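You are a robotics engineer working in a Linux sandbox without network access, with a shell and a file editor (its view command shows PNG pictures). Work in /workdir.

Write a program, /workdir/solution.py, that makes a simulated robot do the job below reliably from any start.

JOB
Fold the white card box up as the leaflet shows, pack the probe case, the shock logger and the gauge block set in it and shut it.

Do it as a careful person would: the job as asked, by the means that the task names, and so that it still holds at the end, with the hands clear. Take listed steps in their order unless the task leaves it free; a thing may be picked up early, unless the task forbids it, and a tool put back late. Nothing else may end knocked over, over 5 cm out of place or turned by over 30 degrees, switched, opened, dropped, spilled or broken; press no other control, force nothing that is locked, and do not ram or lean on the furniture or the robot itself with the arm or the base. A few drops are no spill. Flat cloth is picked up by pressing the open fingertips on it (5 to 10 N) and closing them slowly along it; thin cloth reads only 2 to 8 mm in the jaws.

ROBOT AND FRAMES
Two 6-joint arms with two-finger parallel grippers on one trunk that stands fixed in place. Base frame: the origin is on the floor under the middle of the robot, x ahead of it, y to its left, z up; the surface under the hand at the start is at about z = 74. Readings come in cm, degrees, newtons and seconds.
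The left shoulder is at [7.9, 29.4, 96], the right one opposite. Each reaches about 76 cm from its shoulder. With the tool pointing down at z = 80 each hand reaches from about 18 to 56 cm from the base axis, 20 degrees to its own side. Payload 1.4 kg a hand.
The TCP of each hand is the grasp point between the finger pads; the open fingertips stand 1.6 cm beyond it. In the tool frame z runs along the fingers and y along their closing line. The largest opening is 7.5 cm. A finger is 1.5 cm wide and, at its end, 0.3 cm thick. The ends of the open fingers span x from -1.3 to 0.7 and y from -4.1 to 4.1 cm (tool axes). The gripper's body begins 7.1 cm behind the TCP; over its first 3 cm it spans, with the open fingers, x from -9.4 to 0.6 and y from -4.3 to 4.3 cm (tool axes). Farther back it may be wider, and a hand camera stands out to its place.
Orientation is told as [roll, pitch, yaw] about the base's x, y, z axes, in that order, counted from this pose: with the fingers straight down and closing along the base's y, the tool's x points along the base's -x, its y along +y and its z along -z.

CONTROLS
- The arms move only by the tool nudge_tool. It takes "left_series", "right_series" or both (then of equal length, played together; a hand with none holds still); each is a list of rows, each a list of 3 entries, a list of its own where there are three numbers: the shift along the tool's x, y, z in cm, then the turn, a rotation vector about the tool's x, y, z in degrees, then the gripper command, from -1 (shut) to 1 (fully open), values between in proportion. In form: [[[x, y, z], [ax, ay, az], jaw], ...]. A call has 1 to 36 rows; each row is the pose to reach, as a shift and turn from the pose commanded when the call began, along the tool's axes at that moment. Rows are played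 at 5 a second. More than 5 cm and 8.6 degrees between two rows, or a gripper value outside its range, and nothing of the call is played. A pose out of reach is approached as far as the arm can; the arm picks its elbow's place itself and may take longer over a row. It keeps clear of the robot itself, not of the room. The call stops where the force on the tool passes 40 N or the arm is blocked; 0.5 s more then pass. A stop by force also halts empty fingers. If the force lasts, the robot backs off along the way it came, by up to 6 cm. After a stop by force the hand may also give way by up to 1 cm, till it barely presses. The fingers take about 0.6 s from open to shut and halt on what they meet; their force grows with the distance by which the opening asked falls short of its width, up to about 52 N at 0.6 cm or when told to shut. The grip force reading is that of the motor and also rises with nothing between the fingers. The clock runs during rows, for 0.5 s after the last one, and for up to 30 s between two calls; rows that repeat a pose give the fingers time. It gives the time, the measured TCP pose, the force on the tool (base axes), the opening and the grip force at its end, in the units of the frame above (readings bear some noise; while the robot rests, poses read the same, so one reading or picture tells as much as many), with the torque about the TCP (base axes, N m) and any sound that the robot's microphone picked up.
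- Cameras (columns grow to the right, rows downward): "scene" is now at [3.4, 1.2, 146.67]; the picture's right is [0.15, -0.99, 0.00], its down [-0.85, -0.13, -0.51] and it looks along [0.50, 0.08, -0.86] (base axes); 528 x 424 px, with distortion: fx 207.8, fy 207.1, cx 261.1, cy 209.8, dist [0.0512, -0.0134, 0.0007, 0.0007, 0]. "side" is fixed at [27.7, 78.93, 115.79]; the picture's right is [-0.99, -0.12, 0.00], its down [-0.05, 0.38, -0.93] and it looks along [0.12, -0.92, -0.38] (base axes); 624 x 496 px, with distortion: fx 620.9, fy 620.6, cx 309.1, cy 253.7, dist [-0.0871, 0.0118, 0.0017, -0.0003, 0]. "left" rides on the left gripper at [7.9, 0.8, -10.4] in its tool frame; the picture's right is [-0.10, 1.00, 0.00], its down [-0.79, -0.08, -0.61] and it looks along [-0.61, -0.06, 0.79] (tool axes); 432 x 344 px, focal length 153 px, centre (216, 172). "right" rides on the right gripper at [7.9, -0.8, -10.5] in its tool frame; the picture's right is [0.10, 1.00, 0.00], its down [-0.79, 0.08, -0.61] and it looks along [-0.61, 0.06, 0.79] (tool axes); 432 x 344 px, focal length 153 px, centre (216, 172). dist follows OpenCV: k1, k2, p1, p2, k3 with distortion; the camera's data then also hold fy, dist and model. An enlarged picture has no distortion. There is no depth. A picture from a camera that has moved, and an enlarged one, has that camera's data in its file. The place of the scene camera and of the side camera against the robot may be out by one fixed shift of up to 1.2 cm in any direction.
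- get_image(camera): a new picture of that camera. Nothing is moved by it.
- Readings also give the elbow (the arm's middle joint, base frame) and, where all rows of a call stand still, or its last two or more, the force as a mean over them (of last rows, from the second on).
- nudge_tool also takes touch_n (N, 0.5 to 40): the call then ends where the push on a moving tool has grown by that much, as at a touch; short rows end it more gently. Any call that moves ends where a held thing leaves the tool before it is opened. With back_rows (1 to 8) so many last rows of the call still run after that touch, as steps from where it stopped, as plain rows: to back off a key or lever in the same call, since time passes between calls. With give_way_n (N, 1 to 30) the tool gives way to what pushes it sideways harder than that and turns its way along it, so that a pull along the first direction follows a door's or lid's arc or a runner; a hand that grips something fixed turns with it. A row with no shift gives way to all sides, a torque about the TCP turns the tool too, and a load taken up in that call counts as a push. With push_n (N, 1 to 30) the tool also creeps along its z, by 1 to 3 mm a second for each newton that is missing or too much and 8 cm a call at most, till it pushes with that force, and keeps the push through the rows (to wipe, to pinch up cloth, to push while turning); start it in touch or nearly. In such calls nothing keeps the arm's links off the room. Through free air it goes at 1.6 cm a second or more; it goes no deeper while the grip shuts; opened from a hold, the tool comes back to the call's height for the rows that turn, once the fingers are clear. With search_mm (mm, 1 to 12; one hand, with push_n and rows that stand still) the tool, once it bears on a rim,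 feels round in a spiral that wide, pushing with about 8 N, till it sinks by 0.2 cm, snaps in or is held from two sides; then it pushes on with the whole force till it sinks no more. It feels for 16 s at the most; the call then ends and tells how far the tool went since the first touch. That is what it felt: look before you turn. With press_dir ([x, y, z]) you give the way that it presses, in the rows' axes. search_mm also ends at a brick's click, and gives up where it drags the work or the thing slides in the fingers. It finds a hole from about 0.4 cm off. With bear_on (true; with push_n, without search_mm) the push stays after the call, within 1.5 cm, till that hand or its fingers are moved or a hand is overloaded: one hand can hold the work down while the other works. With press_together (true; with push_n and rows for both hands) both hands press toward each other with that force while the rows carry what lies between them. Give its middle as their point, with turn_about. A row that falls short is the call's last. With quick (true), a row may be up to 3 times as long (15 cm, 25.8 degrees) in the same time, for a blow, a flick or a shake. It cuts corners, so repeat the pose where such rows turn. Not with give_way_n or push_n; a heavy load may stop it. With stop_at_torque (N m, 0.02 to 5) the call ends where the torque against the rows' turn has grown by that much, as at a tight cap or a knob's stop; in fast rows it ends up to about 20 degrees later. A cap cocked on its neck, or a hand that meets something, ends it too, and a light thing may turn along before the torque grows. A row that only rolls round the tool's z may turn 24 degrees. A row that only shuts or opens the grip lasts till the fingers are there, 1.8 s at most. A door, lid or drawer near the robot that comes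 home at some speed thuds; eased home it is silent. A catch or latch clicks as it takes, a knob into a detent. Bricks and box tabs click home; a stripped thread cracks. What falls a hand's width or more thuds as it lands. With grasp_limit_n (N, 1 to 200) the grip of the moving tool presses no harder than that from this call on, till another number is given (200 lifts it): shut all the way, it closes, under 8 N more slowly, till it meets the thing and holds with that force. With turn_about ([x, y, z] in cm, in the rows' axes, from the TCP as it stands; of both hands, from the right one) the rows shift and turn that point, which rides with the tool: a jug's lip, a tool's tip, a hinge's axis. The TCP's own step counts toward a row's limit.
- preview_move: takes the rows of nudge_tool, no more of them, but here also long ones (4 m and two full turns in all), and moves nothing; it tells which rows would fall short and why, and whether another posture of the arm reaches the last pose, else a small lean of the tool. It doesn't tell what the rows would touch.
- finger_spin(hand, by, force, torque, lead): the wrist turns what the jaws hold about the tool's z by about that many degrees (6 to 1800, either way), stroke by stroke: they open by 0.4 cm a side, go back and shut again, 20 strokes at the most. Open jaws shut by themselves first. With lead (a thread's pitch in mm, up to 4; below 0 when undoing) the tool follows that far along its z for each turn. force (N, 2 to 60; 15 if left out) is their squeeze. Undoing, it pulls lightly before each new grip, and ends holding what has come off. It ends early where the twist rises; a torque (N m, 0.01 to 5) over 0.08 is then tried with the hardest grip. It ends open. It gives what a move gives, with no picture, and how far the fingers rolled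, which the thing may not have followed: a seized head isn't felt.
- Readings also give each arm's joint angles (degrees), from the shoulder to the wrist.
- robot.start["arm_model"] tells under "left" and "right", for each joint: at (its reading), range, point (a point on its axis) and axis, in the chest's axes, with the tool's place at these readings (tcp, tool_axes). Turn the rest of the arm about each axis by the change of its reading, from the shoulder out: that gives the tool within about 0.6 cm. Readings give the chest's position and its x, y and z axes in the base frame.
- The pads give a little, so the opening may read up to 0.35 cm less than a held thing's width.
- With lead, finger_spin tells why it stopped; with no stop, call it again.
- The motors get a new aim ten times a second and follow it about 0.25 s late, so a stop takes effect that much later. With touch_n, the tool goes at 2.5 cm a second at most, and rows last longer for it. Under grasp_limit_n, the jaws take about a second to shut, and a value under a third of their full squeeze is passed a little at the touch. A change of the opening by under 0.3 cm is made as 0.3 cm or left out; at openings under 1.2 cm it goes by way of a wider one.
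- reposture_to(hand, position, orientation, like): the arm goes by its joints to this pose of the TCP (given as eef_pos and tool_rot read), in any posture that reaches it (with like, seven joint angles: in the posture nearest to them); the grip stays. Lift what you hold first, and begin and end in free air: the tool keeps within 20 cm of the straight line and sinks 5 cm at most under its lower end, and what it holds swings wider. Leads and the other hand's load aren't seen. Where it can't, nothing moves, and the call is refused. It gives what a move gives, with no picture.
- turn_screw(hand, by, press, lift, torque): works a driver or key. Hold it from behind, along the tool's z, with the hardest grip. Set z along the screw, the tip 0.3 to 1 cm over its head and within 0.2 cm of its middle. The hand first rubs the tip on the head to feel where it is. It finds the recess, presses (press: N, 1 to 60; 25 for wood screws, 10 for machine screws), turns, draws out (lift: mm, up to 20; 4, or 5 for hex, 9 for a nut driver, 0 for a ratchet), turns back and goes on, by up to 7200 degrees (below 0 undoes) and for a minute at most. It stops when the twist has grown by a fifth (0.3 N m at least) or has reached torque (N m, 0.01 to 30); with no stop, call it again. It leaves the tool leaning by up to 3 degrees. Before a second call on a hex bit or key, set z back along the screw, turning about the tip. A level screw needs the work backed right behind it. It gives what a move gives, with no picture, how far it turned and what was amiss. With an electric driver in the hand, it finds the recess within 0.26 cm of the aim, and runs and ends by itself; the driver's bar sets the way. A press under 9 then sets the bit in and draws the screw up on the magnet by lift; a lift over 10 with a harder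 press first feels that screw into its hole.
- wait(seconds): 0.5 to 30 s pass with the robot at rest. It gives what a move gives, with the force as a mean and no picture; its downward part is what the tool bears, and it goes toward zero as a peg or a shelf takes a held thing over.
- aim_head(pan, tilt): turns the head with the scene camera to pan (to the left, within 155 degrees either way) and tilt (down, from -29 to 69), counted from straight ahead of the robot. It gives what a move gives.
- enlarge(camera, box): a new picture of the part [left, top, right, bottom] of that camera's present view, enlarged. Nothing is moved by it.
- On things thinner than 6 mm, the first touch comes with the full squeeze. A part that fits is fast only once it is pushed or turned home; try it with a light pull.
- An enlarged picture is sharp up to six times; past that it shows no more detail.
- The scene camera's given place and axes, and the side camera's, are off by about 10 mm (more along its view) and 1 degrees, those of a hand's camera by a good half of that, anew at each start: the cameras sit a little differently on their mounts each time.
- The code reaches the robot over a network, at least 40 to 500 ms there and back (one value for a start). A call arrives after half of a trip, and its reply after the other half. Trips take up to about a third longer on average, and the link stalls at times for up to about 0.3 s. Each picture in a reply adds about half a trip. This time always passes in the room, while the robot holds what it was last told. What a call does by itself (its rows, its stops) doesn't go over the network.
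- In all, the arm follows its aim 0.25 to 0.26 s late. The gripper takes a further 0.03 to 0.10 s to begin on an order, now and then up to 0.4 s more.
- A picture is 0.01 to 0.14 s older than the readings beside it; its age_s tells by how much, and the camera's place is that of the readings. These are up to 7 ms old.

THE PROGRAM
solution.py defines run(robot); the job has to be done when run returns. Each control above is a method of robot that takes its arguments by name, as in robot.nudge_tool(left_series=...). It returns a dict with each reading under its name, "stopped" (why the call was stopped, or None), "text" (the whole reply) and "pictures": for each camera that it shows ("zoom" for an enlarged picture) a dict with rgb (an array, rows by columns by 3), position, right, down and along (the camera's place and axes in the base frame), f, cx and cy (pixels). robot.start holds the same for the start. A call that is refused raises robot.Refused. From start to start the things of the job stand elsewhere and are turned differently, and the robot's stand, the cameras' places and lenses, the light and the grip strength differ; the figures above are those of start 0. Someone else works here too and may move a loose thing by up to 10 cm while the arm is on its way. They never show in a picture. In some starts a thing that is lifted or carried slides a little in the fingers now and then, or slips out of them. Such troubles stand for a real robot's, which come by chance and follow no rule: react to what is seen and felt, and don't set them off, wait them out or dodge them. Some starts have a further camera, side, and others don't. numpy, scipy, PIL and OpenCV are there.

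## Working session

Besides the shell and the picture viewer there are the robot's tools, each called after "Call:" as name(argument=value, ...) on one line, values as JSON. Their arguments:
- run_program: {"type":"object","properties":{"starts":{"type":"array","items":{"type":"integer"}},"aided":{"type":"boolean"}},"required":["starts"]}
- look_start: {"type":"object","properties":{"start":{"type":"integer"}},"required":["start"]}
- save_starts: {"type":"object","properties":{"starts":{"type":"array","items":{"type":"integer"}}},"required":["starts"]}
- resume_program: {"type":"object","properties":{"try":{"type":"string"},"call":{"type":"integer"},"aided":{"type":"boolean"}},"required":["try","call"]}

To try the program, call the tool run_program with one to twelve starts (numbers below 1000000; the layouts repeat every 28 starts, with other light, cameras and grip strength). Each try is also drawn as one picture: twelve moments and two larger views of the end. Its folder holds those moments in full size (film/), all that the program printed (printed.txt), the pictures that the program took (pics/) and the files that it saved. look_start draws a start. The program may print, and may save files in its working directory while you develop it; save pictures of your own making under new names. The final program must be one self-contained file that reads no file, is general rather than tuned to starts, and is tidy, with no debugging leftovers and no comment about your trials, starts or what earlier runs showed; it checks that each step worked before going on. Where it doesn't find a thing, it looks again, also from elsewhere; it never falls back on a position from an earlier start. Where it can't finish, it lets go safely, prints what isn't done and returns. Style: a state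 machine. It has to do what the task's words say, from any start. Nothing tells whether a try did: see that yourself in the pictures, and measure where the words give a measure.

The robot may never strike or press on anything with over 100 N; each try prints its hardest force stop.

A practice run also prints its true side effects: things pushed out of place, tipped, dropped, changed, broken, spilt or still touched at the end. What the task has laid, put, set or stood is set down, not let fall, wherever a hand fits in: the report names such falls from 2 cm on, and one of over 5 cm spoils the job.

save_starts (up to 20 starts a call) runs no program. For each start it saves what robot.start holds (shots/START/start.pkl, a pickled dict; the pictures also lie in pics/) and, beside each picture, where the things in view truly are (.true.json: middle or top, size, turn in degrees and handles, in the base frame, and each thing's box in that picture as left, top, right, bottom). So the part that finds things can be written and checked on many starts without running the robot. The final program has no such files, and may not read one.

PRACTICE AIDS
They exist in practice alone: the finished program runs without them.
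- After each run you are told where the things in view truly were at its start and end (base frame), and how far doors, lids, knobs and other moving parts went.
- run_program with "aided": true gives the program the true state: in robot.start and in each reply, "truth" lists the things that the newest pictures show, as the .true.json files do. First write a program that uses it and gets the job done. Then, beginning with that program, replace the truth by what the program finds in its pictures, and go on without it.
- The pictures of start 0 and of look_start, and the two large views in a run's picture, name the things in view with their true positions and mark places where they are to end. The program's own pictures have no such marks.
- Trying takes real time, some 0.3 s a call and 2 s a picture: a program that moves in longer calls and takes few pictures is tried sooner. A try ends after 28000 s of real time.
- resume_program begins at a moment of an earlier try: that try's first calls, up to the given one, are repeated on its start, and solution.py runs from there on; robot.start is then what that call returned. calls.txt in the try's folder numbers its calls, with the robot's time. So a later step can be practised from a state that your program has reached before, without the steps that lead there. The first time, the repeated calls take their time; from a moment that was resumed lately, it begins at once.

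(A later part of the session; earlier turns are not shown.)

Call:
run_program(starts=[112,113,114,115,116,117,118,119,120,121,122,123])

```text
start 112: the program ran to its end; ended at 1188 s after 555 calls; force stops 0; side effects: none; picture: runs/097_start112/film.png
truly, at the start (base frame, cm): white card box middle [39.1, -13.5, 74.1], turned 180.0 degrees; probe case middle [40.9, 23.1, 75.4], turned -91.0 degrees; white card box inside top [39.1, -13.7, 74.3], turned 180.0 degrees; shock logger middle [33.2, 22.9, 75.4], turned -84.0 degrees; gauge block set middle [48.6, 23.4, 75.3], turned -86.0 degrees; goods tray middle [40.9, 23.1, 74.5], turned -88.0 degrees; white card box right front ear middle [27.6, -2.6, 74.1], turned to -0.0 degrees (shut 90.0, open 0.0); white card box right side middle [27.5, -13.4, 74.1], turned to 0.0 degrees (shut 90.0, open 0.0); white card box front wall middle [39.2, -2.9, 74.1], turned to -0.0 degrees (shut 90.0, open 0.0); white card box wall top middle [39.2, -0.1, 74.1], turned to -0.0 degrees (shut 90.0, open 0.0); white card box inner wall middle [39.2, 2.7, 74.1], turned to 0.0 degrees (shut 90.0, open 0.0); white card box right back ear middle [27.4, -24.0, 74.1], turned to 0.0 degrees (shut 90.0, open 0.0); white card box back wall middle [39.0, -24.1, 74.1], turned to -0.0 degrees (shut 90.0, open 0.0); white card box left front ear middle [50.8, -2.8, 74.1], turned to -0.0 degrees (shut 90.0, open 0.0); white card box left side middle [50.7, -13.6, 74.1], turned to 0.0 degrees (shut 90.0, open 0.0); white card box right lid wing middle [28.3, -34.4, 74.1], turned to 0.0 degrees (shut 90.0, open 0.0)
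truly, at the end (base frame, cm): white card box middle [39.8, -10.3, 74.1], turned 180.0 degrees; probe case middle [45.3, -10.8, 75.3], turned -90.0 degrees; white card box inside top [39.8, -10.4, 74.3], turned 180.0 degrees; shock logger middle [40.9, -10.1, 75.3], turned -90.0 degrees; gauge block set middle [35.3, -10.0, 75.2], turned -90.0 degrees; goods tray middle [40.9, 23.1, 74.5], turned -88.0 degrees
truly, parts that move: white card box right front ear turns from 90 (shut) to 0 (open) degrees: -0 at the start, -30 to 154.4 on the way, 89.6 at the end; white card box right side turns from 90 (shut) to 0 (open) degrees: 0 at the start, 0 to 148.9 on the way, 89.6 at the end; white card box front wall turns from 90 (shut) to 0 (open) degrees: -0 at the start, -0.2 to 89.9 on the way, 89.5 at the end; white card box wall top turns from 90 (shut) to 0 (open) degrees: -0 at the start, -0.3 to 97 on the way, 82.2 at the end; white card box inner wall turns from 90 (shut) to 0 (open) degrees: 0 at the start, 0 to 108.5 on the way, 96.8 at the end; white card box right back ear turns from 90 (shut) to 0 (open) degrees: 0 at the start, -30.6 to 150.4 on the way, 89.4 at the end; white card box back wall turns from 90 (shut) to 0 (open) degrees: -0 at the start, -0.5 to 90.5 on the way, 87.5 at the end; white card box left front ear turns from 90 (shut) to 0 (open) degrees: -0 at the start, -38.2 to 158.4 on the way, 89.6 at the end
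The box is folded, packed and shut.

start 113: the program ran to its end; ended at 1174 s after 522 calls; force stops 0; side effects: none; picture: runs/097_start113/film.png
truly, at the start (base frame, cm): white card box middle [37.6, -16.6, 74.1], turned -175.0 degrees; probe case middle [47.9, 18.3, 75.4], turned 76.0 degrees; white card box inside top [37.6, -16.8, 74.3], turned -175.0 degrees; shock logger middle [55.5, 16.9, 75.4], turned 83.0 degrees; gauge block set middle [40.4, 19.8, 75.3], turned 81.0 degrees; white card box right side middle [26.0, -17.6, 74.1], turned to 0.0 degrees (shut 90.0, open 0.0); white card box right front ear middle [25.1, -6.9, 74.1], turned to -0.0 degrees (shut 90.0, open 0.0); white card box front wall middle [36.7, -6.0, 74.1], turned to -0.0 degrees (shut 90.0, open 0.0); white card box wall top middle [36.4, -3.3, 74.1], turned to -0.0 degrees (shut 90.0, open 0.0); white card box inner wall middle [36.2, -0.5, 74.1], turned to 0.0 degrees (shut 90.0, open 0.0); white card box right back ear middle [26.9, -28.1, 74.1], turned to 0.0 degrees (shut 90.0, open 0.0); white card box back wall middle [38.4, -27.2, 74.1], turned to -0.0 degrees (shut 90.0, open 0.0); white card box left side middle [49.1, -15.7, 74.1], turned to 0.0 degrees (shut 90.0, open 0.0); white card box left front ear middle [48.2, -4.9, 74.1], turned to -0.0 degrees (shut 90.0, open 0.0); white card box left back ear middle [50.0, -26.2, 74.1], turned to 0.0 degrees (shut 90.0, open 0.0); white card box right lid wing middle [28.8, -38.5, 74.1], turned to 0.0 degrees (shut 90.0, open 0.0)
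truly, at the end (base frame, cm): white card box middle [40.8, -9.7, 74.1], turned 180.0 degrees; probe case middle [46.3, -10.2, 75.3], turned 92.0 degrees; white card box inside top [40.8, -9.9, 74.3], turned 180.0 degrees; shock logger middle [41.5, -9.7, 75.3], turned 90.0 degrees; gauge block set middle [36.0, -9.3, 75.2], turned 91.0 degrees
truly, parts that move: white card box right side turns from 90 (shut) to 0 (open) degrees: 0 at the start, 0 to 148.5 on the way, 89.6 at the end; white card box right front ear turns from 90 (shut) to 0 (open) degrees: -0 at the start, -28.5 to 151.7 on the way, 89.6 at the end; white card box front wall turns from 90 (shut) to 0 (open) degrees: -0 at the start, -0.2 to 90.6 on the way, 89.4 at the end; white card box wall top turns from 90 (shut) to 0 (open) degrees: -0 at the start, -0.3 to 98.2 on the way, 83.7 at the end; white card box inner wall turns from 90 (shut) to 0 (open) degrees: 0 at the start, 0 to 105.6 on the way, 95.4 at the end; white card box right back ear turns from 90 (shut) to 0 (open) degrees: 0 at the start, -29 to 150.9 on the way, 89.4 at the end; white card box back wall turns from 90 (shut) to 0 (open) degrees: -0 at the start, -0.5 to 90.5 on the way, 87.6 at the end; white card box left side turns from 90 (shut) to 0 (open) degrees: 0 at the start, 0 to 153.1 on the way, 89.6 at the end
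The box is folded, packed and shut.

start 114: the program ran to its end; ended at 1183 s after 519 calls; force stops 0; side effects: none; picture: runs/097_start114/film.png
truly, at the start (base frame, cm): white card box middle [42.7, -17.7, 74.1], turned 163.0 degrees; probe case middle [36.5, 15.1, 75.4], turned 69.0 degrees; white card box inside top [42.6, -17.9, 74.3], turned 163.0 degrees; shock logger middle [43.8, 12.6, 75.4], turned 76.0 degrees; gauge block set middle [29.2, 17.5, 75.3], turned 74.0 degrees; goods tray middle [36.5, 15.1, 74.5], turned 72.0 degrees; white card box right side middle [31.6, -14.3, 74.1], turned to 0.0 degrees (shut 90.0, open 0.0); white card box right front ear middle [34.8, -4.0, 74.1], turned to -0.0 degrees (shut 90.0, open 0.0); white card box right back ear middle [28.4, -24.4, 74.1], turned to 0.0 degrees (shut 90.0, open 0.0); white card box front wall middle [45.8, -7.6, 74.1], turned to -0.0 degrees (shut 90.0, open 0.0); white card box wall top middle [46.7, -4.9, 74.1], turned to -0.0 degrees (shut 90.0, open 0.0); white card box back wall middle [39.5, -27.9, 74.1], turned to -0.0 degrees (shut 90.0, open 0.0); white card box inner wall middle [47.5, -2.3, 74.1], turned to 0.0 degrees (shut 90.0, open 0.0); white card box right lid wing middle [26.3, -34.7, 74.1], turned to 0.0 degrees (shut 90.0, open 0.0); white card box left side middle [53.8, -21.2, 74.1], turned to 0.0 degrees (shut 90.0, open 0.0); white card box left front ear middle [56.9, -10.9, 74.1], turned to -0.0 degrees (shut 90.0, open 0.0)
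truly, at the end (base frame, cm): white card box middle [43.5, -10.8, 74.1], turned -178.0 degrees; probe case middle [49.5, -11.6, 75.3], turned 93.0 degrees; white card box inside top [43.5, -11.0, 74.3], turned -178.0 degrees; shock logger middle [44.7, -11.4, 75.3], turned 93.0 degrees; gauge block set middle [38.5, -10.4, 75.2], turned 93.0 degrees; goods tray middle [36.5, 15.1, 74.5], turned 72.0 degrees
truly, parts that move: white card box right side turns from 90 (shut) to 0 (open) degrees: 0 at the start, 0 to 148.7 on the way, 89.6 at the end; white card box right front ear turns from 90 (shut) to 0 (open) degrees: -0 at the start, -29.1 to 155.3 on the way, 89.6 at the end; white card box right back ear turns from 90 (shut) to 0 (open) degrees: 0 at the start, -29.6 to 148.1 on the way, 89.4 at the end; white card box front wall turns from 90 (shut) to 0 (open) degrees: -0 at the start, -0.1 to 90.5 on the way, 89.4 at the end; white card box wall top turns from 90 (shut) to 0 (open) degrees: -0 at the start, -0.3 to 98.2 on the way, 83.9 at the end; white card box back wall turns from 90 (shut) to 0 (open) degrees: -0 at the start, -0.6 to 90.5 on the way, 87.6 at the end; white card box inner wall turns from 90 (shut) to 0 (open) degrees: 0 at the start, 0 to 107.5 on the way, 95.2 at the end; white card box right lid wing turns from 90 (shut) to 0 (open) degrees: 0 at the start, 0 to 160.1 on the way, 94.3 at the end
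The box is folded, packed and shut.

start 115: the program ran to its end; ended at 1077 s after 500 calls; force stops 0; side effects: none; picture: runs/097_start115/film.png
truly, at the start (base frame, cm): white card box middle [41.3, -16.2, 74.1], turned -169.0 degrees; probe case middle [37.7, 18.4, 75.4], turned 67.0 degrees; white card box inside top [41.3, -16.4, 74.3], turned -169.0 degrees; shock logger middle [44.9, 15.7, 75.4], turned 74.0 degrees; gauge block set middle [30.5, 21.1, 75.3], turned 72.0 degrees; white card box right front ear middle [27.9, -7.8, 74.1], turned to -0.0 degrees (shut 90.0, open 0.0); white card box right side middle [29.9, -18.4, 74.1], turned to 0.0 degrees (shut 90.0, open 0.0); white card box front wall middle [39.3, -5.8, 74.1], turned to -0.0 degrees (shut 90.0, open 0.0); white card box wall top middle [38.8, -3.0, 74.1], turned to -0.0 degrees (shut 90.0, open 0.0); white card box inner wall middle [38.3, -0.4, 74.1], turned to 0.0 degrees (shut 90.0, open 0.0); white card box right back ear middle [31.9, -28.8, 74.1], turned to 0.0 degrees (shut 90.0, open 0.0); white card box left front ear middle [50.7, -3.5, 74.1], turned to -0.0 degrees (shut 90.0, open 0.0); white card box back wall middle [43.3, -26.7, 74.1], turned to -0.0 degrees (shut 90.0, open 0.0); white card box left side middle [52.7, -14.1, 74.1], turned to 0.0 degrees (shut 90.0, open 0.0); goods tray middle [37.7, 18.4, 74.5], turned 70.0 degrees; white card box right lid wing middle [34.8, -38.9, 74.1], turned to 0.0 degrees (shut 90.0, open 0.0)
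truly, at the end (base frame, cm): white card box middle [40.3, -10.1, 74.1], turned -179.0 degrees; probe case middle [45.8, -10.8, 75.3], turned 92.0 degrees; white card box inside top [40.3, -10.3, 74.3], turned -179.0 degrees; shock logger middle [41.0, -10.2, 75.3], turned 92.0 degrees; gauge block set middle [35.1, -10.2, 75.2], turned 92.0 degrees; goods tray middle [37.7, 18.4, 74.5], turned 70.0 degrees
truly, parts that move: white card box right front ear turns from 90 (shut) to 0 (open) degrees: -0 at the start, -27.8 to 155.8 on the way, 89.6 at the end; white card box right side turns from 90 (shut) to 0 (open) degrees: 0 at the start, 0 to 148.3 on the way, 89.6 at the end; white card box front wall turns from 90 (shut) to 0 (open) degrees: -0 at the start, -0.6 to 90.6 on the way, 89.4 at the end; white card box wall top turns from 90 (shut) to 0 (open) degrees: -0 at the start, -0.3 to 97.3 on the way, 83.9 at the end; white card box inner wall turns from 90 (shut) to 0 (open) degrees: 0 at the start, 0 to 100.3 on the way, 95.2 at the end; white card box right back ear turns from 90 (shut) to 0 (open) degrees: 0 at the start, -28 to 150.9 on the way, 89.4 at the end; white card box left front ear turns from 90 (shut) to 0 (open) degrees: -0 at the start, -37.8 to 156 on the way, 89.6 at the end; white card box back wall turns from 90 (shut) to 0 (open) degrees: -0 at the start, -0.4 to 90.5 on the way, 87.5 at the end
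The box is folded, packed and shut.

start 116: the program ran to its end; ended at 1385 s after 565 calls; force stops 0; side effects: none; picture: runs/097_start116/film.png
truly, at the start (base frame, cm): white card box middle [32.8, -4.0, 74.1], turned 159.0 degrees; probe case middle [41.6, 24.8, 75.4], turned 79.0 degrees; white card box inside top [32.8, -4.1, 74.3], turned 159.0 degrees; shock logger middle [49.2, 23.6, 75.4], turned 86.0 degrees; gauge block set middle [34.0, 25.9, 75.3], turned 84.0 degrees; white card box right side middle [22.0, 0.2, 74.1], turned to 0.0 degrees (shut 90.0, open 0.0); white card box back wall middle [29.0, -13.9, 74.1], turned to -0.0 degrees (shut 90.0, open 0.0); white card box right back ear middle [18.2, -9.6, 74.1], turned to 0.0 degrees (shut 90.0, open 0.0); white card box front wall middle [36.7, 5.9, 74.1], turned to -0.0 degrees (shut 90.0, open 0.0); white card box right front ear middle [25.9, 10.3, 74.1], turned to -0.0 degrees (shut 90.0, open 0.0); white card box wall top middle [37.7, 8.5, 74.1], turned to -0.0 degrees (shut 90.0, open 0.0); white card box left side middle [43.7, -8.2, 74.1], turned to 0.0 degrees (shut 90.0, open 0.0); white card box left back ear middle [39.8, -18.0, 74.1], turned to 0.0 degrees (shut 90.0, open 0.0); white card box lid middle [25.3, -23.3, 74.1], turned to 0.0 degrees (shut 90.0, open 0.0); white card box right lid wing middle [15.4, -19.8, 74.1], turned to 0.0 degrees (shut 90.0, open 0.0); white card box inner wall middle [38.7, 11.1, 74.1], turned to 0.0 degrees (shut 90.0, open 0.0)
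truly, at the end (base frame, cm): white card box middle [40.5, -10.2, 74.1], turned -180.0 degrees; probe case middle [45.9, -10.9, 75.3], turned 90.0 degrees; white card box inside top [40.5, -10.4, 74.3], turned -180.0 degrees; shock logger middle [40.9, -10.0, 75.3], turned 90.0 degrees; gauge block set middle [35.5, -10.1, 75.2], turned 90.0 degrees; goods tray middle [41.6, 24.8, 74.5], turned 82.0 degrees
truly, parts that move: white card box right side turns from 90 (shut) to 0 (open) degrees: 0 at the start, 0 to 148.7 on the way, 89.6 at the end; white card box back wall turns from 90 (shut) to 0 (open) degrees: -0 at the start, -0.5 to 90.6 on the way, 87.7 at the end; white card box right back ear turns from 90 (shut) to 0 (open) degrees: 0 at the start, -29.7 to 154.1 on the way, 91.1 at the end; white card box front wall turns from 90 (shut) to 0 (open) degrees: -0 at the start, -0.1 to 90.5 on the way, 89.5 at the end; white card box right front ear turns from 90 (shut) to 0 (open) degrees: -0 at the start, -29.2 to 157.6 on the way, 89.6 at the end; white card box wall top turns from 90 (shut) to 0 (open) degrees: -0 at the start, -0.3 to 98.3 on the way, 83 at the end; white card box left side turns from 90 (shut) to 0 (open) degrees: 0 at the start, 0 to 150.5 on the way, 89.6 at the end; white card box left back ear turns from 90 (shut) to 0 (open) degrees: 0 at the start, -36.4 to 153.6 on the way, 91.1 at the end
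The box is folded, packed and shut.

start 117: the program ran to its end; ended at 1156 s after 488 calls; force stops 0; side effects: none; picture: runs/097_start117/film.png
truly, at the start (base frame, cm): white card box middle [44.9, -15.8, 74.1], turned 158.0 degrees; probe case middle [44.0, 16.9, 75.4], turned -86.0 degrees; white card box inside top [44.9, -15.9, 74.3], turned 158.0 degrees; shock logger middle [36.3, 16.0, 75.4], turned -79.0 degrees; gauge block set middle [51.6, 17.9, 75.3], turned -81.0 degrees; white card box right back ear middle [30.2, -21.2, 74.1], turned to 0.0 degrees (shut 90.0, open 0.0); white card box right side middle [34.2, -11.4, 74.1], turned to 0.0 degrees (shut 90.0, open 0.0); white card box back wall middle [40.9, -25.6, 74.1], turned to -0.0 degrees (shut 90.0, open 0.0); white card box right lid wing middle [27.2, -31.3, 74.1], turned to 0.0 degrees (shut 90.0, open 0.0); goods tray middle [44.0, 16.9, 74.5], turned -83.0 degrees; white card box right front ear middle [38.2, -1.4, 74.1], turned to -0.0 degrees (shut 90.0, open 0.0); white card box lid middle [37.1, -35.0, 74.1], turned to 0.0 degrees (shut 90.0, open 0.0); white card box front wall middle [48.9, -5.9, 74.1], turned to -0.0 degrees (shut 90.0, open 0.0); white card box left back ear middle [51.7, -29.9, 74.1], turned to 0.0 degrees (shut 90.0, open 0.0); white card box left side middle [55.7, -20.1, 74.1], turned to 0.0 degrees (shut 90.0, open 0.0); white card box wall top middle [50.0, -3.3, 74.1], turned to -0.0 degrees (shut 90.0, open 0.0)
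truly, at the end (base frame, cm): white card box middle [41.5, -10.4, 74.1], turned 180.0 degrees; probe case middle [47.4, -11.0, 75.3], turned -91.0 degrees; white card box inside top [41.5, -10.5, 74.3], turned 180.0 degrees; shock logger middle [42.2, -10.2, 75.3], turned -90.0 degrees; gauge block set middle [36.5, -9.6, 75.2], turned -90.0 degrees
truly, parts that move: white card box right back ear turns from 90 (shut) to 0 (open) degrees: 0 at the start, -39.8 to 150.1 on the way, 89.4 at the end; white card box right side turns from 90 (shut) to 0 (open) degrees: 0 at the start, 0 to 151.4 on the way, 89.6 at the end; white card box back wall turns from 90 (shut) to 0 (open) degrees: -0 at the start, -0.4 to 90.5 on the way, 87.6 at the end; white card box right lid wing turns from 90 (shut) to 0 (open) degrees: 0 at the start, 0 to 158.6 on the way, 93.6 at the end; white card box right front ear turns from 90 (shut) to 0 (open) degrees: -0 at the start, -39.3 to 153.6 on the way, 89.6 at the end; white card box lid turns from 90 (shut) to 0 (open) degrees: 0 at the start, -0.3 to 94.2 on the way, 94.2 at the end; white card box front wall turns from 90 (shut) to 0 (open) degrees: -0 at the start, -0.1 to 90.6 on the way, 89.5 at the end; white card box left back ear turns from 90 (shut) to 0 (open) degrees: 0 at the start, -51 to 149.7 on the way, 89.3 at the end
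The box is folded, packed and shut.

start 118: the program ran to its end; ended at 1086 s after 507 calls; force stops 1, the hardest at 40 N; side effects: none; picture: runs/097_start118/film.png
truly, at the start (base frame, cm): white card box middle [34.4, -15.3, 74.1], turned -176.0 degrees; probe case middle [45.5, 13.0, 75.4], turned -92.0 degrees; white card box inside top [34.4, -15.4, 74.3], turned -176.0 degrees; shock logger middle [37.8, 12.8, 75.4], turned -85.0 degrees; gauge block set middle [53.2, 13.1, 75.3], turned -87.0 degrees; goods tray middle [45.5, 13.0, 74.5], turned -89.0 degrees; white card box front wall middle [33.5, -4.7, 74.1], turned to -0.0 degrees (shut 90.0, open 0.0); white card box wall top middle [33.3, -1.9, 74.1], turned to -0.0 degrees (shut 90.0, open 0.0); white card box inner wall middle [33.1, 0.9, 74.1], turned to 0.0 degrees (shut 90.0, open 0.0); white card box right side middle [22.8, -16.2, 74.1], turned to 0.0 degrees (shut 90.0, open 0.0); white card box right front ear middle [22.0, -5.4, 74.1], turned to -0.0 degrees (shut 90.0, open 0.0); white card box left side middle [45.9, -14.4, 74.1], turned to 0.0 degrees (shut 90.0, open 0.0); white card box back wall middle [35.2, -25.8, 74.1], turned to -0.0 degrees (shut 90.0, open 0.0); white card box left front ear middle [45.1, -3.6, 74.1], turned to -0.0 degrees (shut 90.0, open 0.0); white card box right back ear middle [23.6, -26.7, 74.1], turned to 0.0 degrees (shut 90.0, open 0.0); white card box left back ear middle [46.7, -24.9, 74.1], turned to 0.0 degrees (shut 90.0, open 0.0)
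truly, at the end (base frame, cm): white card box middle [41.6, -10.4, 74.1], turned -178.0 degrees; probe case middle [47.1, -10.8, 75.3], turned -88.0 degrees; white card box inside top [41.6, -10.6, 74.3], turned -178.0 degrees; shock logger middle [42.3, -10.4, 75.3], turned -89.0 degrees; gauge block set middle [36.7, -10.7, 75.2], turned -87.0 degrees
truly, parts that move: white card box front wall turns from 90 (shut) to 0 (open) degrees: -0 at the start, -0.2 to 90.6 on the way, 89.4 at the end; white card box wall top turns from 90 (shut) to 0 (open) degrees: -0 at the start, -0.3 to 98.1 on the way, 83.7 at the end; white card box inner wall turns from 90 (shut) to 0 (open) degrees: 0 at the start, -0.1 to 105 on the way, 95.4 at the end; white card box right side turns from 90 (shut) to 0 (open) degrees: 0 at the start, 0 to 148.8 on the way, 89.6 at the end; white card box right front ear turns from 90 (shut) to 0 (open) degrees: -0 at the start, -29.7 to 153.4 on the way, 89.6 at the end; white card box left side turns from 90 (shut) to 0 (open) degrees: 0 at the start, 0 to 154.8 on the way, 89.5 at the end; white card box back wall turns from 90 (shut) to 0 (open) degrees: -0 at the start, -0.3 to 90.5 on the way, 87.6 at the end; white card box left front ear turns from 90 (shut) to 0 (open) degrees: -0 at the start, -50.7 to 153.8 on the way, 89.6 at the end
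The box is folded, packed and shut.

start 119: the program ran to its end; ended at 1375 s after 584 calls; force stops 3, the hardest at 44 N; side effects: none; picture: runs/097_start119/film.png
truly, at the start (base frame, cm): white card box middle [46.7, -5.0, 74.2], turned -165.0 degrees; probe case middle [43.4, 26.8, 75.4], turned -86.0 degrees; white card box inside top [46.8, -5.2, 74.3], turned -165.0 degrees; shock logger middle [35.8, 25.8, 75.4], turned -79.0 degrees; gauge block set middle [51.1, 27.8, 75.3], turned -81.0 degrees; white card box right side middle [35.5, -8.1, 74.2], turned to -0.0 degrees (shut 90.0, open 0.0); white card box right front ear middle [32.7, 2.3, 74.2], turned to -0.0 degrees (shut 90.0, open 0.0); white card box right back ear middle [38.3, -18.3, 74.2], turned to 0.0 degrees (shut 90.0, open 0.0); goods tray middle [43.4, 26.8, 74.5], turned -83.0 degrees; white card box front wall middle [43.9, 5.2, 74.2], turned to -0.0 degrees (shut 90.0, open 0.0); white card box inner wall middle [42.5, 10.6, 74.2], turned to 0.0 degrees (shut 90.0, open 0.0); white card box wall top middle [43.2, 7.9, 74.2], turned to 0.0 degrees (shut 90.0, open 0.0); white card box back wall middle [49.5, -15.3, 74.2], turned to 0.0 degrees (shut 90.0, open 0.0); white card box right lid wing middle [42.0, -28.1, 74.1], turned to 0.0 degrees (shut 90.0, open 0.0); white card box left front ear middle [55.1, 8.4, 74.2], turned to -0.0 degrees (shut 90.0, open 0.0); white card box lid middle [52.1, -25.0, 74.1], turned to 0.0 degrees (shut 90.0, open 0.0)
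truly, at the end (base frame, cm): white card box middle [44.5, -9.1, 74.1], turned 175.0 degrees; probe case middle [50.7, -11.2, 75.3], turned -92.0 degrees; white card box inside top [44.5, -9.3, 74.3], turned 175.0 degrees; shock logger middle [45.5, -10.0, 75.3], turned -94.0 degrees; gauge block set middle [40.0, -9.0, 75.2], turned -94.0 degrees; goods tray middle [43.4, 26.8, 74.5], turned -83.0 degrees
truly, parts that move: white card box right side turns from 90 (shut) to 0 (open) degrees: -0 at the start, -0 to 149.3 on the way, 89.6 at the end; white card box right front ear turns from 90 (shut) to 0 (open) degrees: -0 at the start, -31.6 to 152.6 on the way, 89.6 at the end; white card box right back ear turns from 90 (shut) to 0 (open) degrees: 0 at the start, -32.1 to 154.4 on the way, 89.7 at the end; white card box front wall turns from 90 (shut) to 0 (open) degrees: -0 at the start, -0.1 to 90.6 on the way, 89.5 at the end; white card box inner wall turns from 90 (shut) to 0 (open) degrees: 0 at the start, -1 to 100.9 on the way, 95.5 at the end; white card box wall top turns from 90 (shut) to 0 (open) degrees: 0 at the start, -0.4 to 98.3 on the way, 83.7 at the end; white card box back wall turns from 90 (shut) to 0 (open) degrees: 0 at the start, -0.4 to 90.5 on the way, 87.6 at the end; white card box right lid wing turns from 90 (shut) to 0 (open) degrees: 0 at the start, 0 to 156.3 on the way, 92 at the end
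Could not shut: the lid is not seen to be shut.
Could not shut: the lid is not seen to be shut.
The box is folded, packed and shut.

start 120: the program ran to its end; ended at 1176 s after 536 calls; force stops 0; side effects: none; picture: runs/097_start120/film.png
truly, at the start (base frame, cm): white card box middle [50.6, -22.5, 74.1], turned 169.0 degrees; probe case middle [48.4, 9.7, 75.4], turned 98.0 degrees; white card box inside top [50.6, -22.6, 74.3], turned 169.0 degrees; shock logger middle [55.9, 11.2, 75.4], turned 105.0 degrees; gauge block set middle [40.8, 8.3, 75.3], turned 103.0 degrees; white card box right side middle [39.2, -20.3, 74.1], turned to 0.0 degrees (shut 90.0, open 0.0); white card box right front ear middle [41.2, -9.8, 74.1], turned to -0.0 degrees (shut 90.0, open 0.0); white card box right back ear middle [37.3, -30.7, 74.1], turned to 0.0 degrees (shut 90.0, open 0.0); white card box front wall middle [52.6, -12.0, 74.1], turned to -0.0 degrees (shut 90.0, open 0.0); white card box right lid wing middle [36.3, -41.2, 74.1], turned to 0.0 degrees (shut 90.0, open 0.0); white card box back wall middle [48.6, -32.9, 74.1], turned to -0.0 degrees (shut 90.0, open 0.0); white card box wall top middle [53.1, -9.3, 74.1], turned to -0.0 degrees (shut 90.0, open 0.0); white card box inner wall middle [53.6, -6.6, 74.1], turned to -0.0 degrees (shut 90.0, open 0.0); white card box lid middle [46.8, -42.8, 74.1], turned to 0.0 degrees (shut 90.0, open 0.0); goods tray middle [48.4, 9.7, 74.5], turned 101.0 degrees; white card box left side middle [62.0, -24.6, 74.1], turned to 0.0 degrees (shut 90.0, open 0.0)
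truly, at the end (base frame, cm): white card box middle [42.1, -12.0, 74.1], turned 179.0 degrees; probe case middle [47.7, -11.9, 75.3], turned 90.0 degrees; white card box inside top [42.1, -12.2, 74.3], turned 179.0 degrees; shock logger middle [42.9, -11.9, 75.3], turned 88.0 degrees; gauge block set middle [37.2, -11.8, 75.2], turned 89.0 degrees
truly, parts that move: white card box right side turns from 90 (shut) to 0 (open) degrees: 0 at the start, 0 to 149.4 on the way, 89.5 at the end; white card box right front ear turns from 90 (shut) to 0 (open) degrees: -0 at the start, -31.6 to 148 on the way, 89.6 at the end; white card box right back ear turns from 90 (shut) to 0 (open) degrees: 0 at the start, -32.2 to 156.7 on the way, 90.1 at the end; white card box front wall turns from 90 (shut) to 0 (open) degrees: -0 at the start, -0.4 to 91.3 on the way, 89.5 at the end; white card box right lid wing turns from 90 (shut) to 0 (open) degrees: 0 at the start, 0 to 161.4 on the way, 95 at the end; white card box back wall turns from 90 (shut) to 0 (open) degrees: -0 at the start, -0.4 to 90.5 on the way, 87.6 at the end; white card box wall top turns from 90 (shut) to 0 (open) degrees: -0 at the start, -0.3 to 98.1 on the way, 83.1 at the end; white card box inner wall turns from 90 (shut) to 0 (open) degrees: -0 at the start, -0.2 to 104.4 on the way, 96 at the end
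The box is folded, packed and shut.

start 121: the program ran to its end; ended at 1275 s after 505 calls; force stops 0; side effects: none; picture: runs/097_start121/film.png
truly, at the start (base frame, cm): white card box middle [41.5, -11.7, 74.1], turned 163.0 degrees; probe case middle [36.8, 23.8, 75.4], turned -79.0 degrees; white card box inside top [41.5, -11.8, 74.3], turned 163.0 degrees; shock logger middle [29.3, 21.9, 75.4], turned -72.0 degrees; gauge block set middle [44.2, 25.7, 75.3], turned -74.0 degrees; goods tray middle [36.8, 23.8, 74.5], turned -76.0 degrees; white card box right side middle [30.4, -8.3, 74.1], turned to 0.0 degrees (shut 90.0, open 0.0); white card box right front ear middle [33.6, 2.0, 74.1], turned to -0.0 degrees (shut 90.0, open 0.0); white card box right back ear middle [27.3, -18.4, 74.1], turned to 0.0 degrees (shut 90.0, open 0.0); white card box front wall middle [44.6, -1.5, 74.1], turned to -0.0 degrees (shut 90.0, open 0.0); white card box wall top middle [45.4, 1.1, 74.1], turned to -0.0 degrees (shut 90.0, open 0.0); white card box inner wall middle [46.3, 3.8, 74.1], turned to -0.0 degrees (shut 90.0, open 0.0); white card box back wall middle [38.4, -21.8, 74.1], turned to -0.0 degrees (shut 90.0, open 0.0); white card box right lid wing middle [25.2, -28.7, 74.1], turned to 0.0 degrees (shut 90.0, open 0.0); white card box left side middle [52.6, -15.1, 74.1], turned to 0.0 degrees (shut 90.0, open 0.0); white card box left front ear middle [55.8, -4.8, 74.1], turned to -0.0 degrees (shut 90.0, open 0.0)
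truly, at the end (base frame, cm): white card box middle [40.9, -10.9, 74.1], turned -180.0 degrees; probe case middle [46.4, -11.8, 75.3], turned -89.0 degrees; white card box inside top [40.9, -11.0, 74.3], turned -180.0 degrees; shock logger middle [41.7, -10.9, 75.3], turned -89.0 degrees; gauge block set middle [36.1, -11.0, 75.2], turned -89.0 degrees; goods tray middle [36.8, 23.8, 74.5], turned -76.0 degrees
truly, parts that move: white card box right side turns from 90 (shut) to 0 (open) degrees: 0 at the start, 0 to 149.7 on the way, 89.6 at the end; white card box right front ear turns from 90 (shut) to 0 (open) degrees: -0 at the start, -33.2 to 153.2 on the way, 89.6 at the end; white card box right back ear turns from 90 (shut) to 0 (open) degrees: 0 at the start, -33.7 to 152.6 on the way, 89.8 at the end; white card box front wall turns from 90 (shut) to 0 (open) degrees: -0 at the start, -0.2 to 90.5 on the way, 89.4 at the end; white card box wall top turns from 90 (shut) to 0 (open) degrees: -0 at the start, -0.2 to 98.1 on the way, 83.8 at the end; white card box inner wall turns from 90 (shut) to 0 (open) degrees: -0 at the start, -1.1 to 101.6 on the way, 95.3 at the end; white card box back wall turns from 90 (shut) to 0 (open) degrees: -0 at the start, -0.5 to 90.5 on the way, 87.6 at the end; white card box right lid wing turns from 90 (shut) to 0 (open) degrees: 0 at the start, 0 to 151.1 on the way, 88.9 at the end
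The box is folded, packed and shut.

start 122: the program ran to its end; ended at 1337 s after 499 calls; force stops 0; side effects: none; picture: runs/097_start122/film.png
truly, at the start (base frame, cm): white card box middle [41.6, -13.3, 74.1], turned -167.0 degrees; probe case middle [42.3, 24.2, 75.4], turned -93.0 degrees; white card box inside top [41.6, -13.5, 74.3], turned -167.0 degrees; shock logger middle [34.6, 24.2, 75.4], turned -86.0 degrees; gauge block set middle [50.0, 24.1, 75.3], turned -88.0 degrees; white card box right front ear middle [27.8, -5.5, 74.1], turned to -0.0 degrees (shut 90.0, open 0.0); white card box right side middle [30.3, -15.9, 74.1], turned to 0.0 degrees (shut 90.0, open 0.0); white card box front wall middle [39.2, -2.9, 74.1], turned to -0.0 degrees (shut 90.0, open 0.0); white card box wall top middle [38.5, -0.2, 74.1], turned to -0.0 degrees (shut 90.0, open 0.0); white card box inner wall middle [37.9, 2.4, 74.1], turned to 0.0 degrees (shut 90.0, open 0.0); white card box right back ear middle [32.7, -26.2, 74.1], turned to 0.0 degrees (shut 90.0, open 0.0); goods tray middle [42.3, 24.2, 74.5], turned -90.0 degrees; white card box back wall middle [44.0, -23.7, 74.1], turned to -0.0 degrees (shut 90.0, open 0.0); white card box left front ear middle [50.4, -0.2, 74.1], turned to -0.0 degrees (shut 90.0, open 0.0); white card box left side middle [52.9, -10.7, 74.1], turned to 0.0 degrees (shut 90.0, open 0.0); white card box right lid wing middle [36.0, -36.2, 74.1], turned to 0.0 degrees (shut 90.0, open 0.0)
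truly, at the end (base frame, cm): white card box middle [41.2, -9.2, 74.1], turned -176.0 degrees; probe case middle [46.8, -9.2, 75.3], turned -85.0 degrees; white card box inside top [41.2, -9.4, 74.3], turned -176.0 degrees; shock logger middle [42.2, -8.9, 75.3], turned -87.0 degrees; gauge block set middle [36.6, -8.9, 75.2], turned -86.0 degrees; goods tray middle [42.3, 24.2, 74.5], turned -90.0 degrees
truly, parts that move: white card box right front ear turns from 90 (shut) to 0 (open) degrees: -0 at the start, -29.6 to 151.5 on the way, 89.6 at the end; white card box right side turns from 90 (shut) to 0 (open) degrees: 0 at the start, 0 to 148.8 on the way, 90 at the end; white card box front wall turns from 90 (shut) to 0 (open) degrees: -0 at the start, -0.2 to 90.5 on the way, 89.5 at the end; white card box wall top turns from 90 (shut) to 0 (open) degrees: -0 at the start, -0.3 to 97.6 on the way, 83.2 at the end; white card box inner wall turns from 90 (shut) to 0 (open) degrees: 0 at the start, 0 to 103.6 on the way, 95.9 at the end; white card box right back ear turns from 90 (shut) to 0 (open) degrees: 0 at the start, -30.1 to 152 on the way, 89.4 at the end; white card box back wall turns from 90 (shut) to 0 (open) degrees: -0 at the start, -0.2 to 90.5 on the way, 87.6 at the end; white card box left front ear turns from 90 (shut) to 0 (open) degrees: -0 at the start, -42.3 to 158.2 on the way, 89.6 at the end
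The box is folded, packed and shut.

start 123: the program ran to its end; ended at 1238 s after 567 calls; force stops 1, the hardest at 40 N; side effects: none; picture: runs/097_start123/film.png
truly, at the start (base frame, cm): white card box middle [36.8, -19.6, 74.1], turned -170.0 degrees; probe case middle [46.9, 12.1, 75.4], turned 95.0 degrees; white card box inside top [36.8, -19.7, 74.3], turned -170.0 degrees; shock logger middle [54.6, 13.1, 75.4], turned 102.0 degrees; gauge block set middle [39.3, 11.0, 75.3], turned 100.0 degrees; white card box front wall middle [34.9, -9.1, 74.1], turned to -0.0 degrees (shut 90.0, open 0.0); white card box right front ear middle [23.5, -11.0, 74.1], turned to -0.0 degrees (shut 90.0, open 0.0); white card box wall top middle [34.4, -6.4, 74.1], turned to -0.0 degrees (shut 90.0, open 0.0); white card box right side middle [25.3, -21.6, 74.1], turned to 0.0 degrees (shut 90.0, open 0.0); white card box inner wall middle [33.9, -3.7, 74.1], turned to 0.0 degrees (shut 90.0, open 0.0); white card box left front ear middle [46.3, -6.9, 74.1], turned to -0.0 degrees (shut 90.0, open 0.0); white card box left side middle [48.2, -17.5, 74.1], turned to 0.0 degrees (shut 90.0, open 0.0); white card box back wall middle [38.6, -30.0, 74.1], turned to -0.0 degrees (shut 90.0, open 0.0); white card box right back ear middle [27.2, -32.0, 74.1], turned to 0.0 degrees (shut 90.0, open 0.0); white card box left back ear middle [50.1, -27.9, 74.1], turned to 0.0 degrees (shut 90.0, open 0.0); white card box lid middle [40.4, -40.0, 74.1], turned to 0.0 degrees (shut 90.0, open 0.0)
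truly, at the end (base frame, cm): white card box middle [43.1, -9.6, 74.1], turned -180.0 degrees; probe case middle [48.7, -10.2, 75.3], turned 91.0 degrees; white card box inside top [43.1, -9.7, 74.3], turned -180.0 degrees; shock logger middle [44.0, -9.5, 75.3], turned 88.0 degrees; gauge block set middle [38.1, -9.2, 75.2], turned 90.0 degrees
truly, parts that move: white card box front wall turns from 90 (shut) to 0 (open) degrees: -0 at the start, -0.1 to 90.8 on the way, 89.5 at the end; white card box right front ear turns from 90 (shut) to 0 (open) degrees: -0 at the start, -28.5 to 148.7 on the way, 89.6 at the end; white card box wall top turns from 90 (shut) to 0 (open) degrees: -0 at the start, -0.3 to 97.7 on the way, 81.1 at the end; white card box right side turns from 90 (shut) to 0 (open) degrees: 0 at the start, 0 to 148.5 on the way, 89.6 at the end; white card box inner wall turns from 90 (shut) to 0 (open) degrees: 0 at the start, -1.2 to 109.4 on the way, 98 at the end; white card box left front ear turns from 90 (shut) to 0 (open) degrees: -0 at the start, -50.8 to 151.3 on the way, 89.6 at the end; white card box left side turns from 90 (shut) to 0 (open) degrees: 0 at the start, 0 to 154.8 on the way, 89.5 at the end; white card box back wall turns from 90 (shut) to 0 (open) degrees: -0 at the start, -0.4 to 90.5 on the way, 87.6 at the end
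The box is folded, packed and shut.
```

View /workdir/runs/097_start119/film.png

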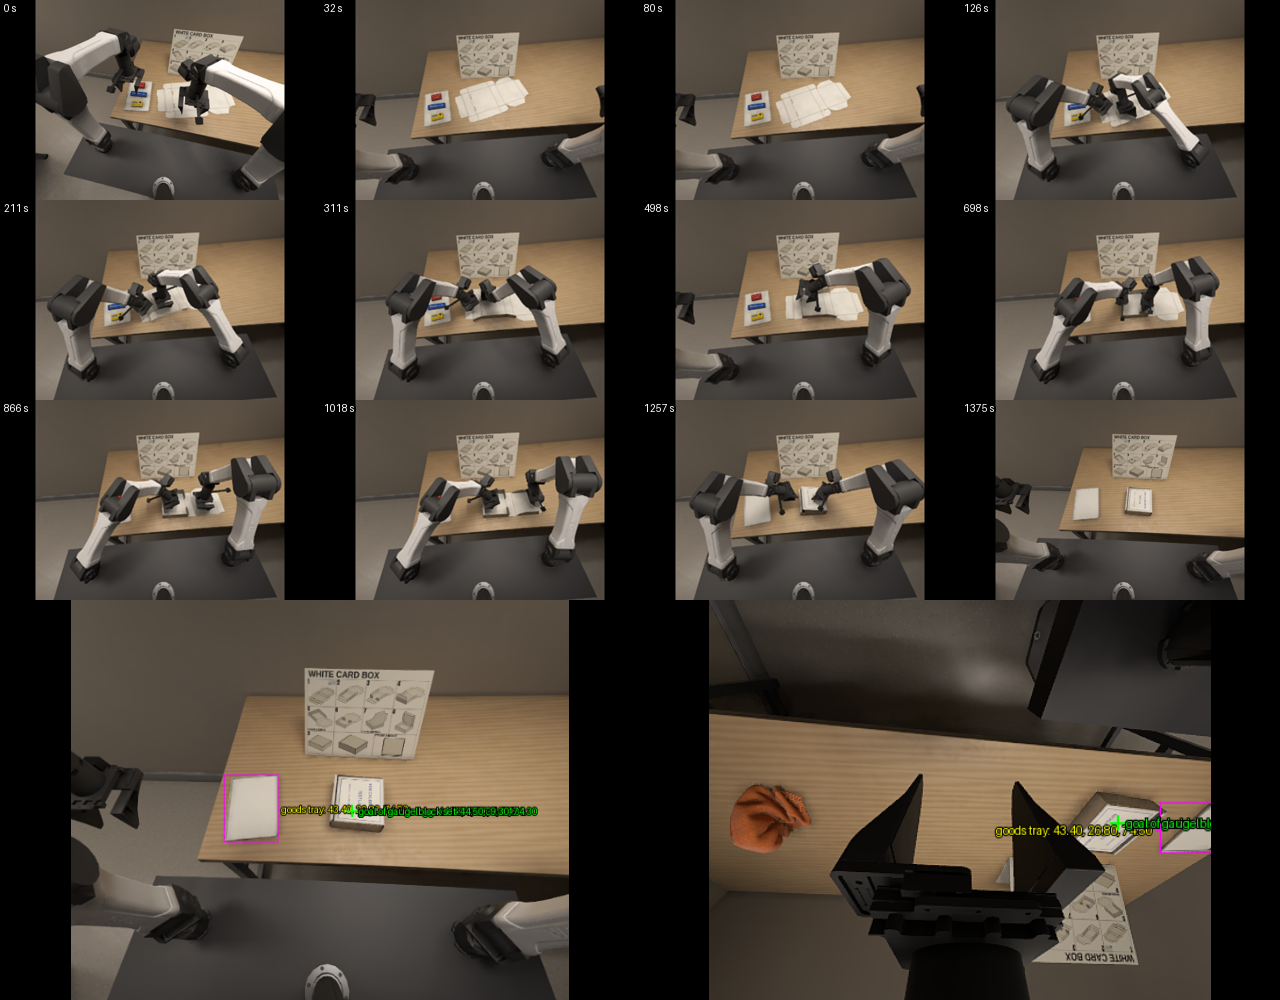

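```bash
cd /workdir && ls runs/097_start119 runs/097_start119/film; ls runs/097_start119/pics | tail -12; grep -n -i "stop" runs/097_start119/calls.txt | head; tail -50 runs/097_start119/calls.txt | cut -c1-160
```

```text
runs/097_start119:
calls.txt
film
film.png
pics
printed.txt
solution.py

runs/097_start119/film:
00_0s.png
01_32s.png
02_80s.png
03_126s.png
04_211s.png
05_311s.png
06_498s.png
07_698s.png
08_866s.png
09_1018s.png
10_1257s.png
11_1375s.png
623_zoom.json
623_zoom.png
626_left.json
626_left.png
629_left.json
629_left.png
631_left.json
631_left.png
639_left.json
639_left.png
641_left.json
641_left.png
535 1260.4 s nudge_tool
536 1264.5 s nudge_tool
537 1270.3 s wait
538 1271.8 s nudge_tool
539 1272.1 s get_image
540 1273.5 s wait
541 1273.7 s get_image
542 1278.2 s nudge_tool
543 1279.5 s aim_head
544 1279.7 s get_image
545 1280.1 s enlarge
546 1285.3 s nudge_tool
547 1285.5 s get_image
548 1288.7 s nudge_tool
549 1288.9 s get_image
550 1290.3 s wait
551 1290.6 s get_image
552 1295.6 s nudge_tool
553 1301.4 s nudge_tool
554 1304.1 s wait
555 1307.2 s nudge_tool
556 1311.3 s nudge_tool
557 1317.1 s wait
558 1318.5 s nudge_tool
559 1318.7 s get_image
560 1320.1 s wait
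561 1320.3 s get_image
562 1325.0 s nudge_tool
563 1326.4 s aim_head
564 1326.6 s get_image
565 1327.0 s enlarge
566 1332.1 s nudge_tool
567 1333.4 s wait
568 1333.7 s get_image
569 1336.9 s nudge_tool
570 1338.1 s wait
571 1338.4 s get_image
572 1339.8 s wait
573 1340.0 s get_image
574 1344.9 s nudge_tool
575 1351.0 s nudge_tool
576 1353.7 s wait
577 1356.9 s nudge_tool
578 1361.1 s nudge_tool
579 1366.9 s wait
580 1368.2 s nudge_tool
581 1368.5 s get_image
582 1369.9 s wait
583 1370.1 s get_image
584 1374.6 s nudge_tool
```

```bash
cd /workdir && cat dev/mont.py; fs=""; for s in 112 113 114 115 116 117 118 119 120 121 122 123; do fs="$fs $(ls runs/097_start$s/pics/*_left.png | sort -V | tail -1)"; done; python3 dev/mont.py /tmp/a.png 4 432 $fs; ls runs/097_start119/pics/*_left.png | sort -V | tail -12
```

```text
import sys,cv2,numpy as np,os
def mont(files,out,cols=3,w=None,label=True):
    ims=[cv2.imread(f) for f in files]
    w=w or ims[0].shape[1]
    ims=[cv2.resize(a,(w,int(round(a.shape[0]*w/a.shape[1]))),interpolation=cv2.INTER_AREA if a.shape[1]>w else cv2.INTER_CUBIC) for a in ims]
    h=max(a.shape[0] for a in ims)
    ims=[np.pad(a,((0,h-a.shape[0]),(0,0),(0,0))) for a in ims]
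    if label:
        for a,f in zip(ims,files): cv2.putText(a,os.path.basename(f)[:-4],(3,14),0,0.5,(0,255,255),1)
    while len(ims)%cols: ims.append(np.zeros_like(ims[0]))
    cv2.imwrite(out,np.vstack([np.hstack(ims[i:i+cols]) for i in range(0,len(ims),cols)]))
if __name__=='__main__':
    mont(sys.argv[4:],sys.argv[1],int(sys.argv[2]),int(sys.argv[3]) or None)
runs/097_start119/pics/597_left.png
runs/097_start119/pics/599_left.png
runs/097_start119/pics/605_left.png
runs/097_start119/pics/607_left.png
runs/097_start119/pics/609_left.png
runs/097_start119/pics/617_left.png
runs/097_start119/pics/619_left.png
runs/097_start119/pics/626_left.png
runs/097_start119/pics/629_left.png
runs/097_start119/pics/631_left.png
runs/097_start119/pics/639_left.png
runs/097_start119/pics/641_left.png
```

View /tmp/a.png

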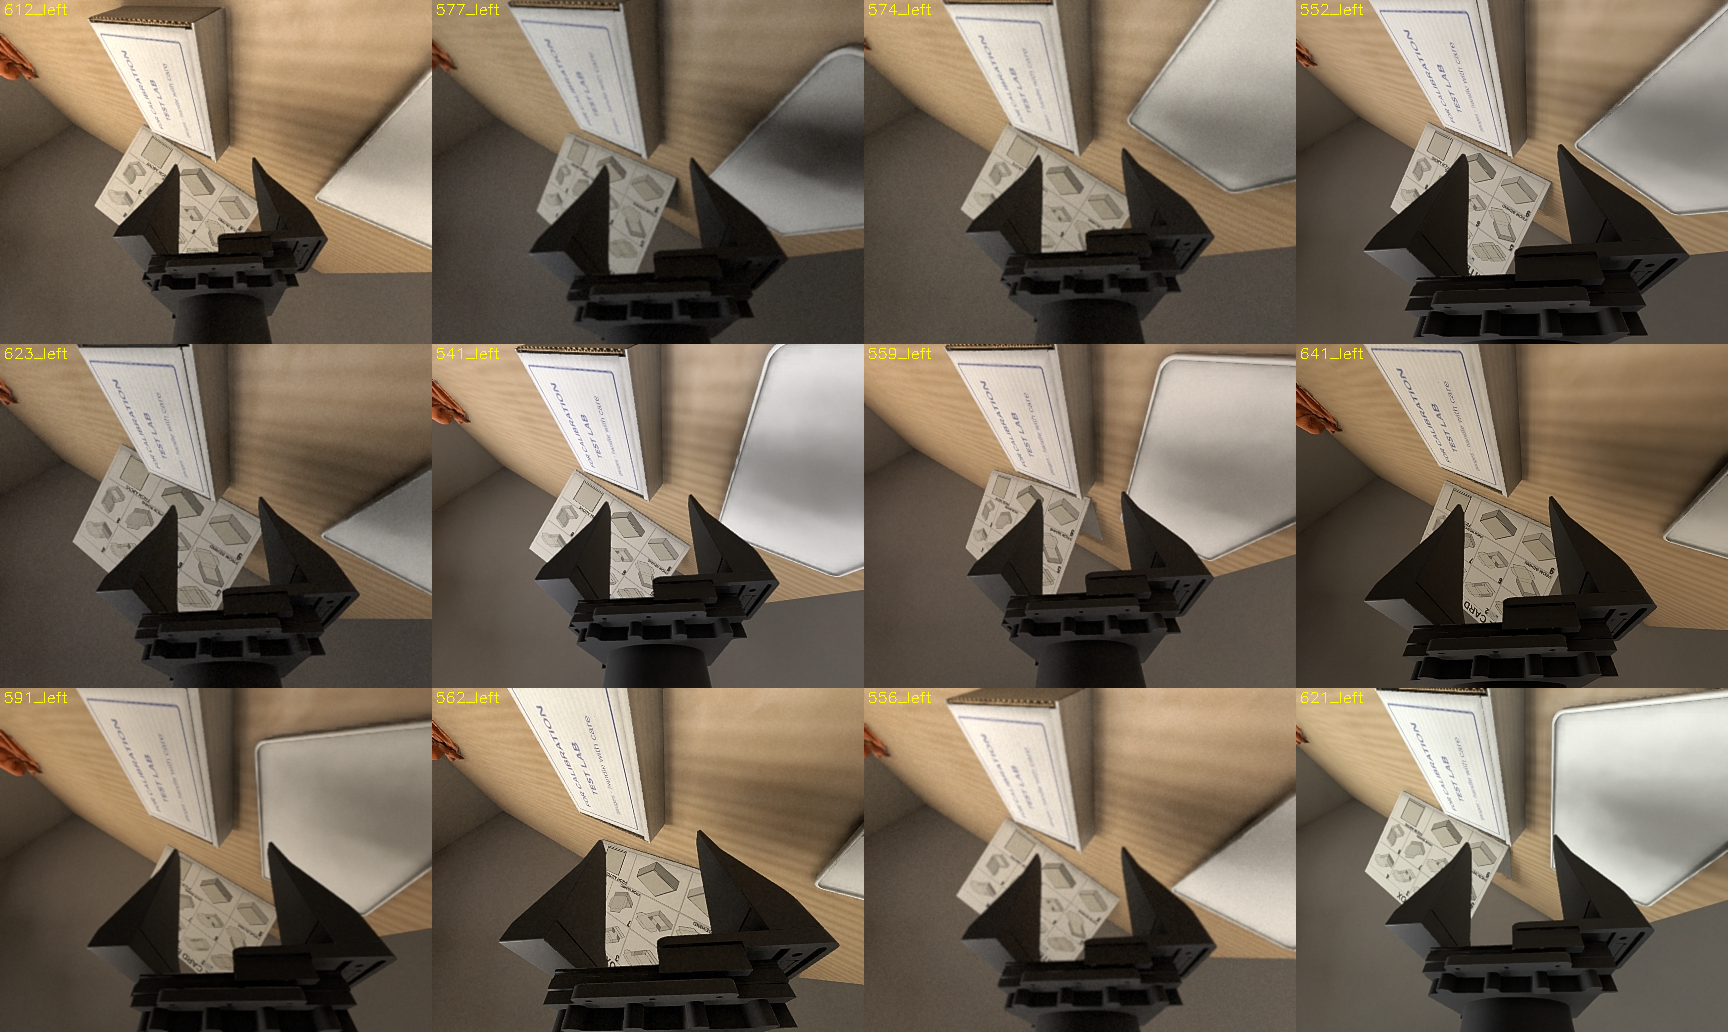

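```bash
cd /workdir && P=runs/097_start119/pics; ls $P | sort -V | grep png | tail -22 | tr '\n' ' '; python3 dev/mont.py /tmp/a.png 4 432 $P/{597,599,605,607,609,617,619,626,629,631,639,641}_left.png; cat runs/097_start119/printed.txt
```

```text
560_left.png 563_left.png 572_left.png 577_left.png 578_left.png 583_left.png 597_left.png 599_left.png 602_scene.png 603_zoom.png 605_left.png 607_left.png 609_left.png 617_left.png 619_left.png 622_scene.png 623_zoom.png 626_left.png 629_left.png 631_left.png 639_left.png 641_left.png Could not shut: the lid is not seen to be shut.
Could not shut: the lid is not seen to be shut.
The box is folded, packed and shut.
```

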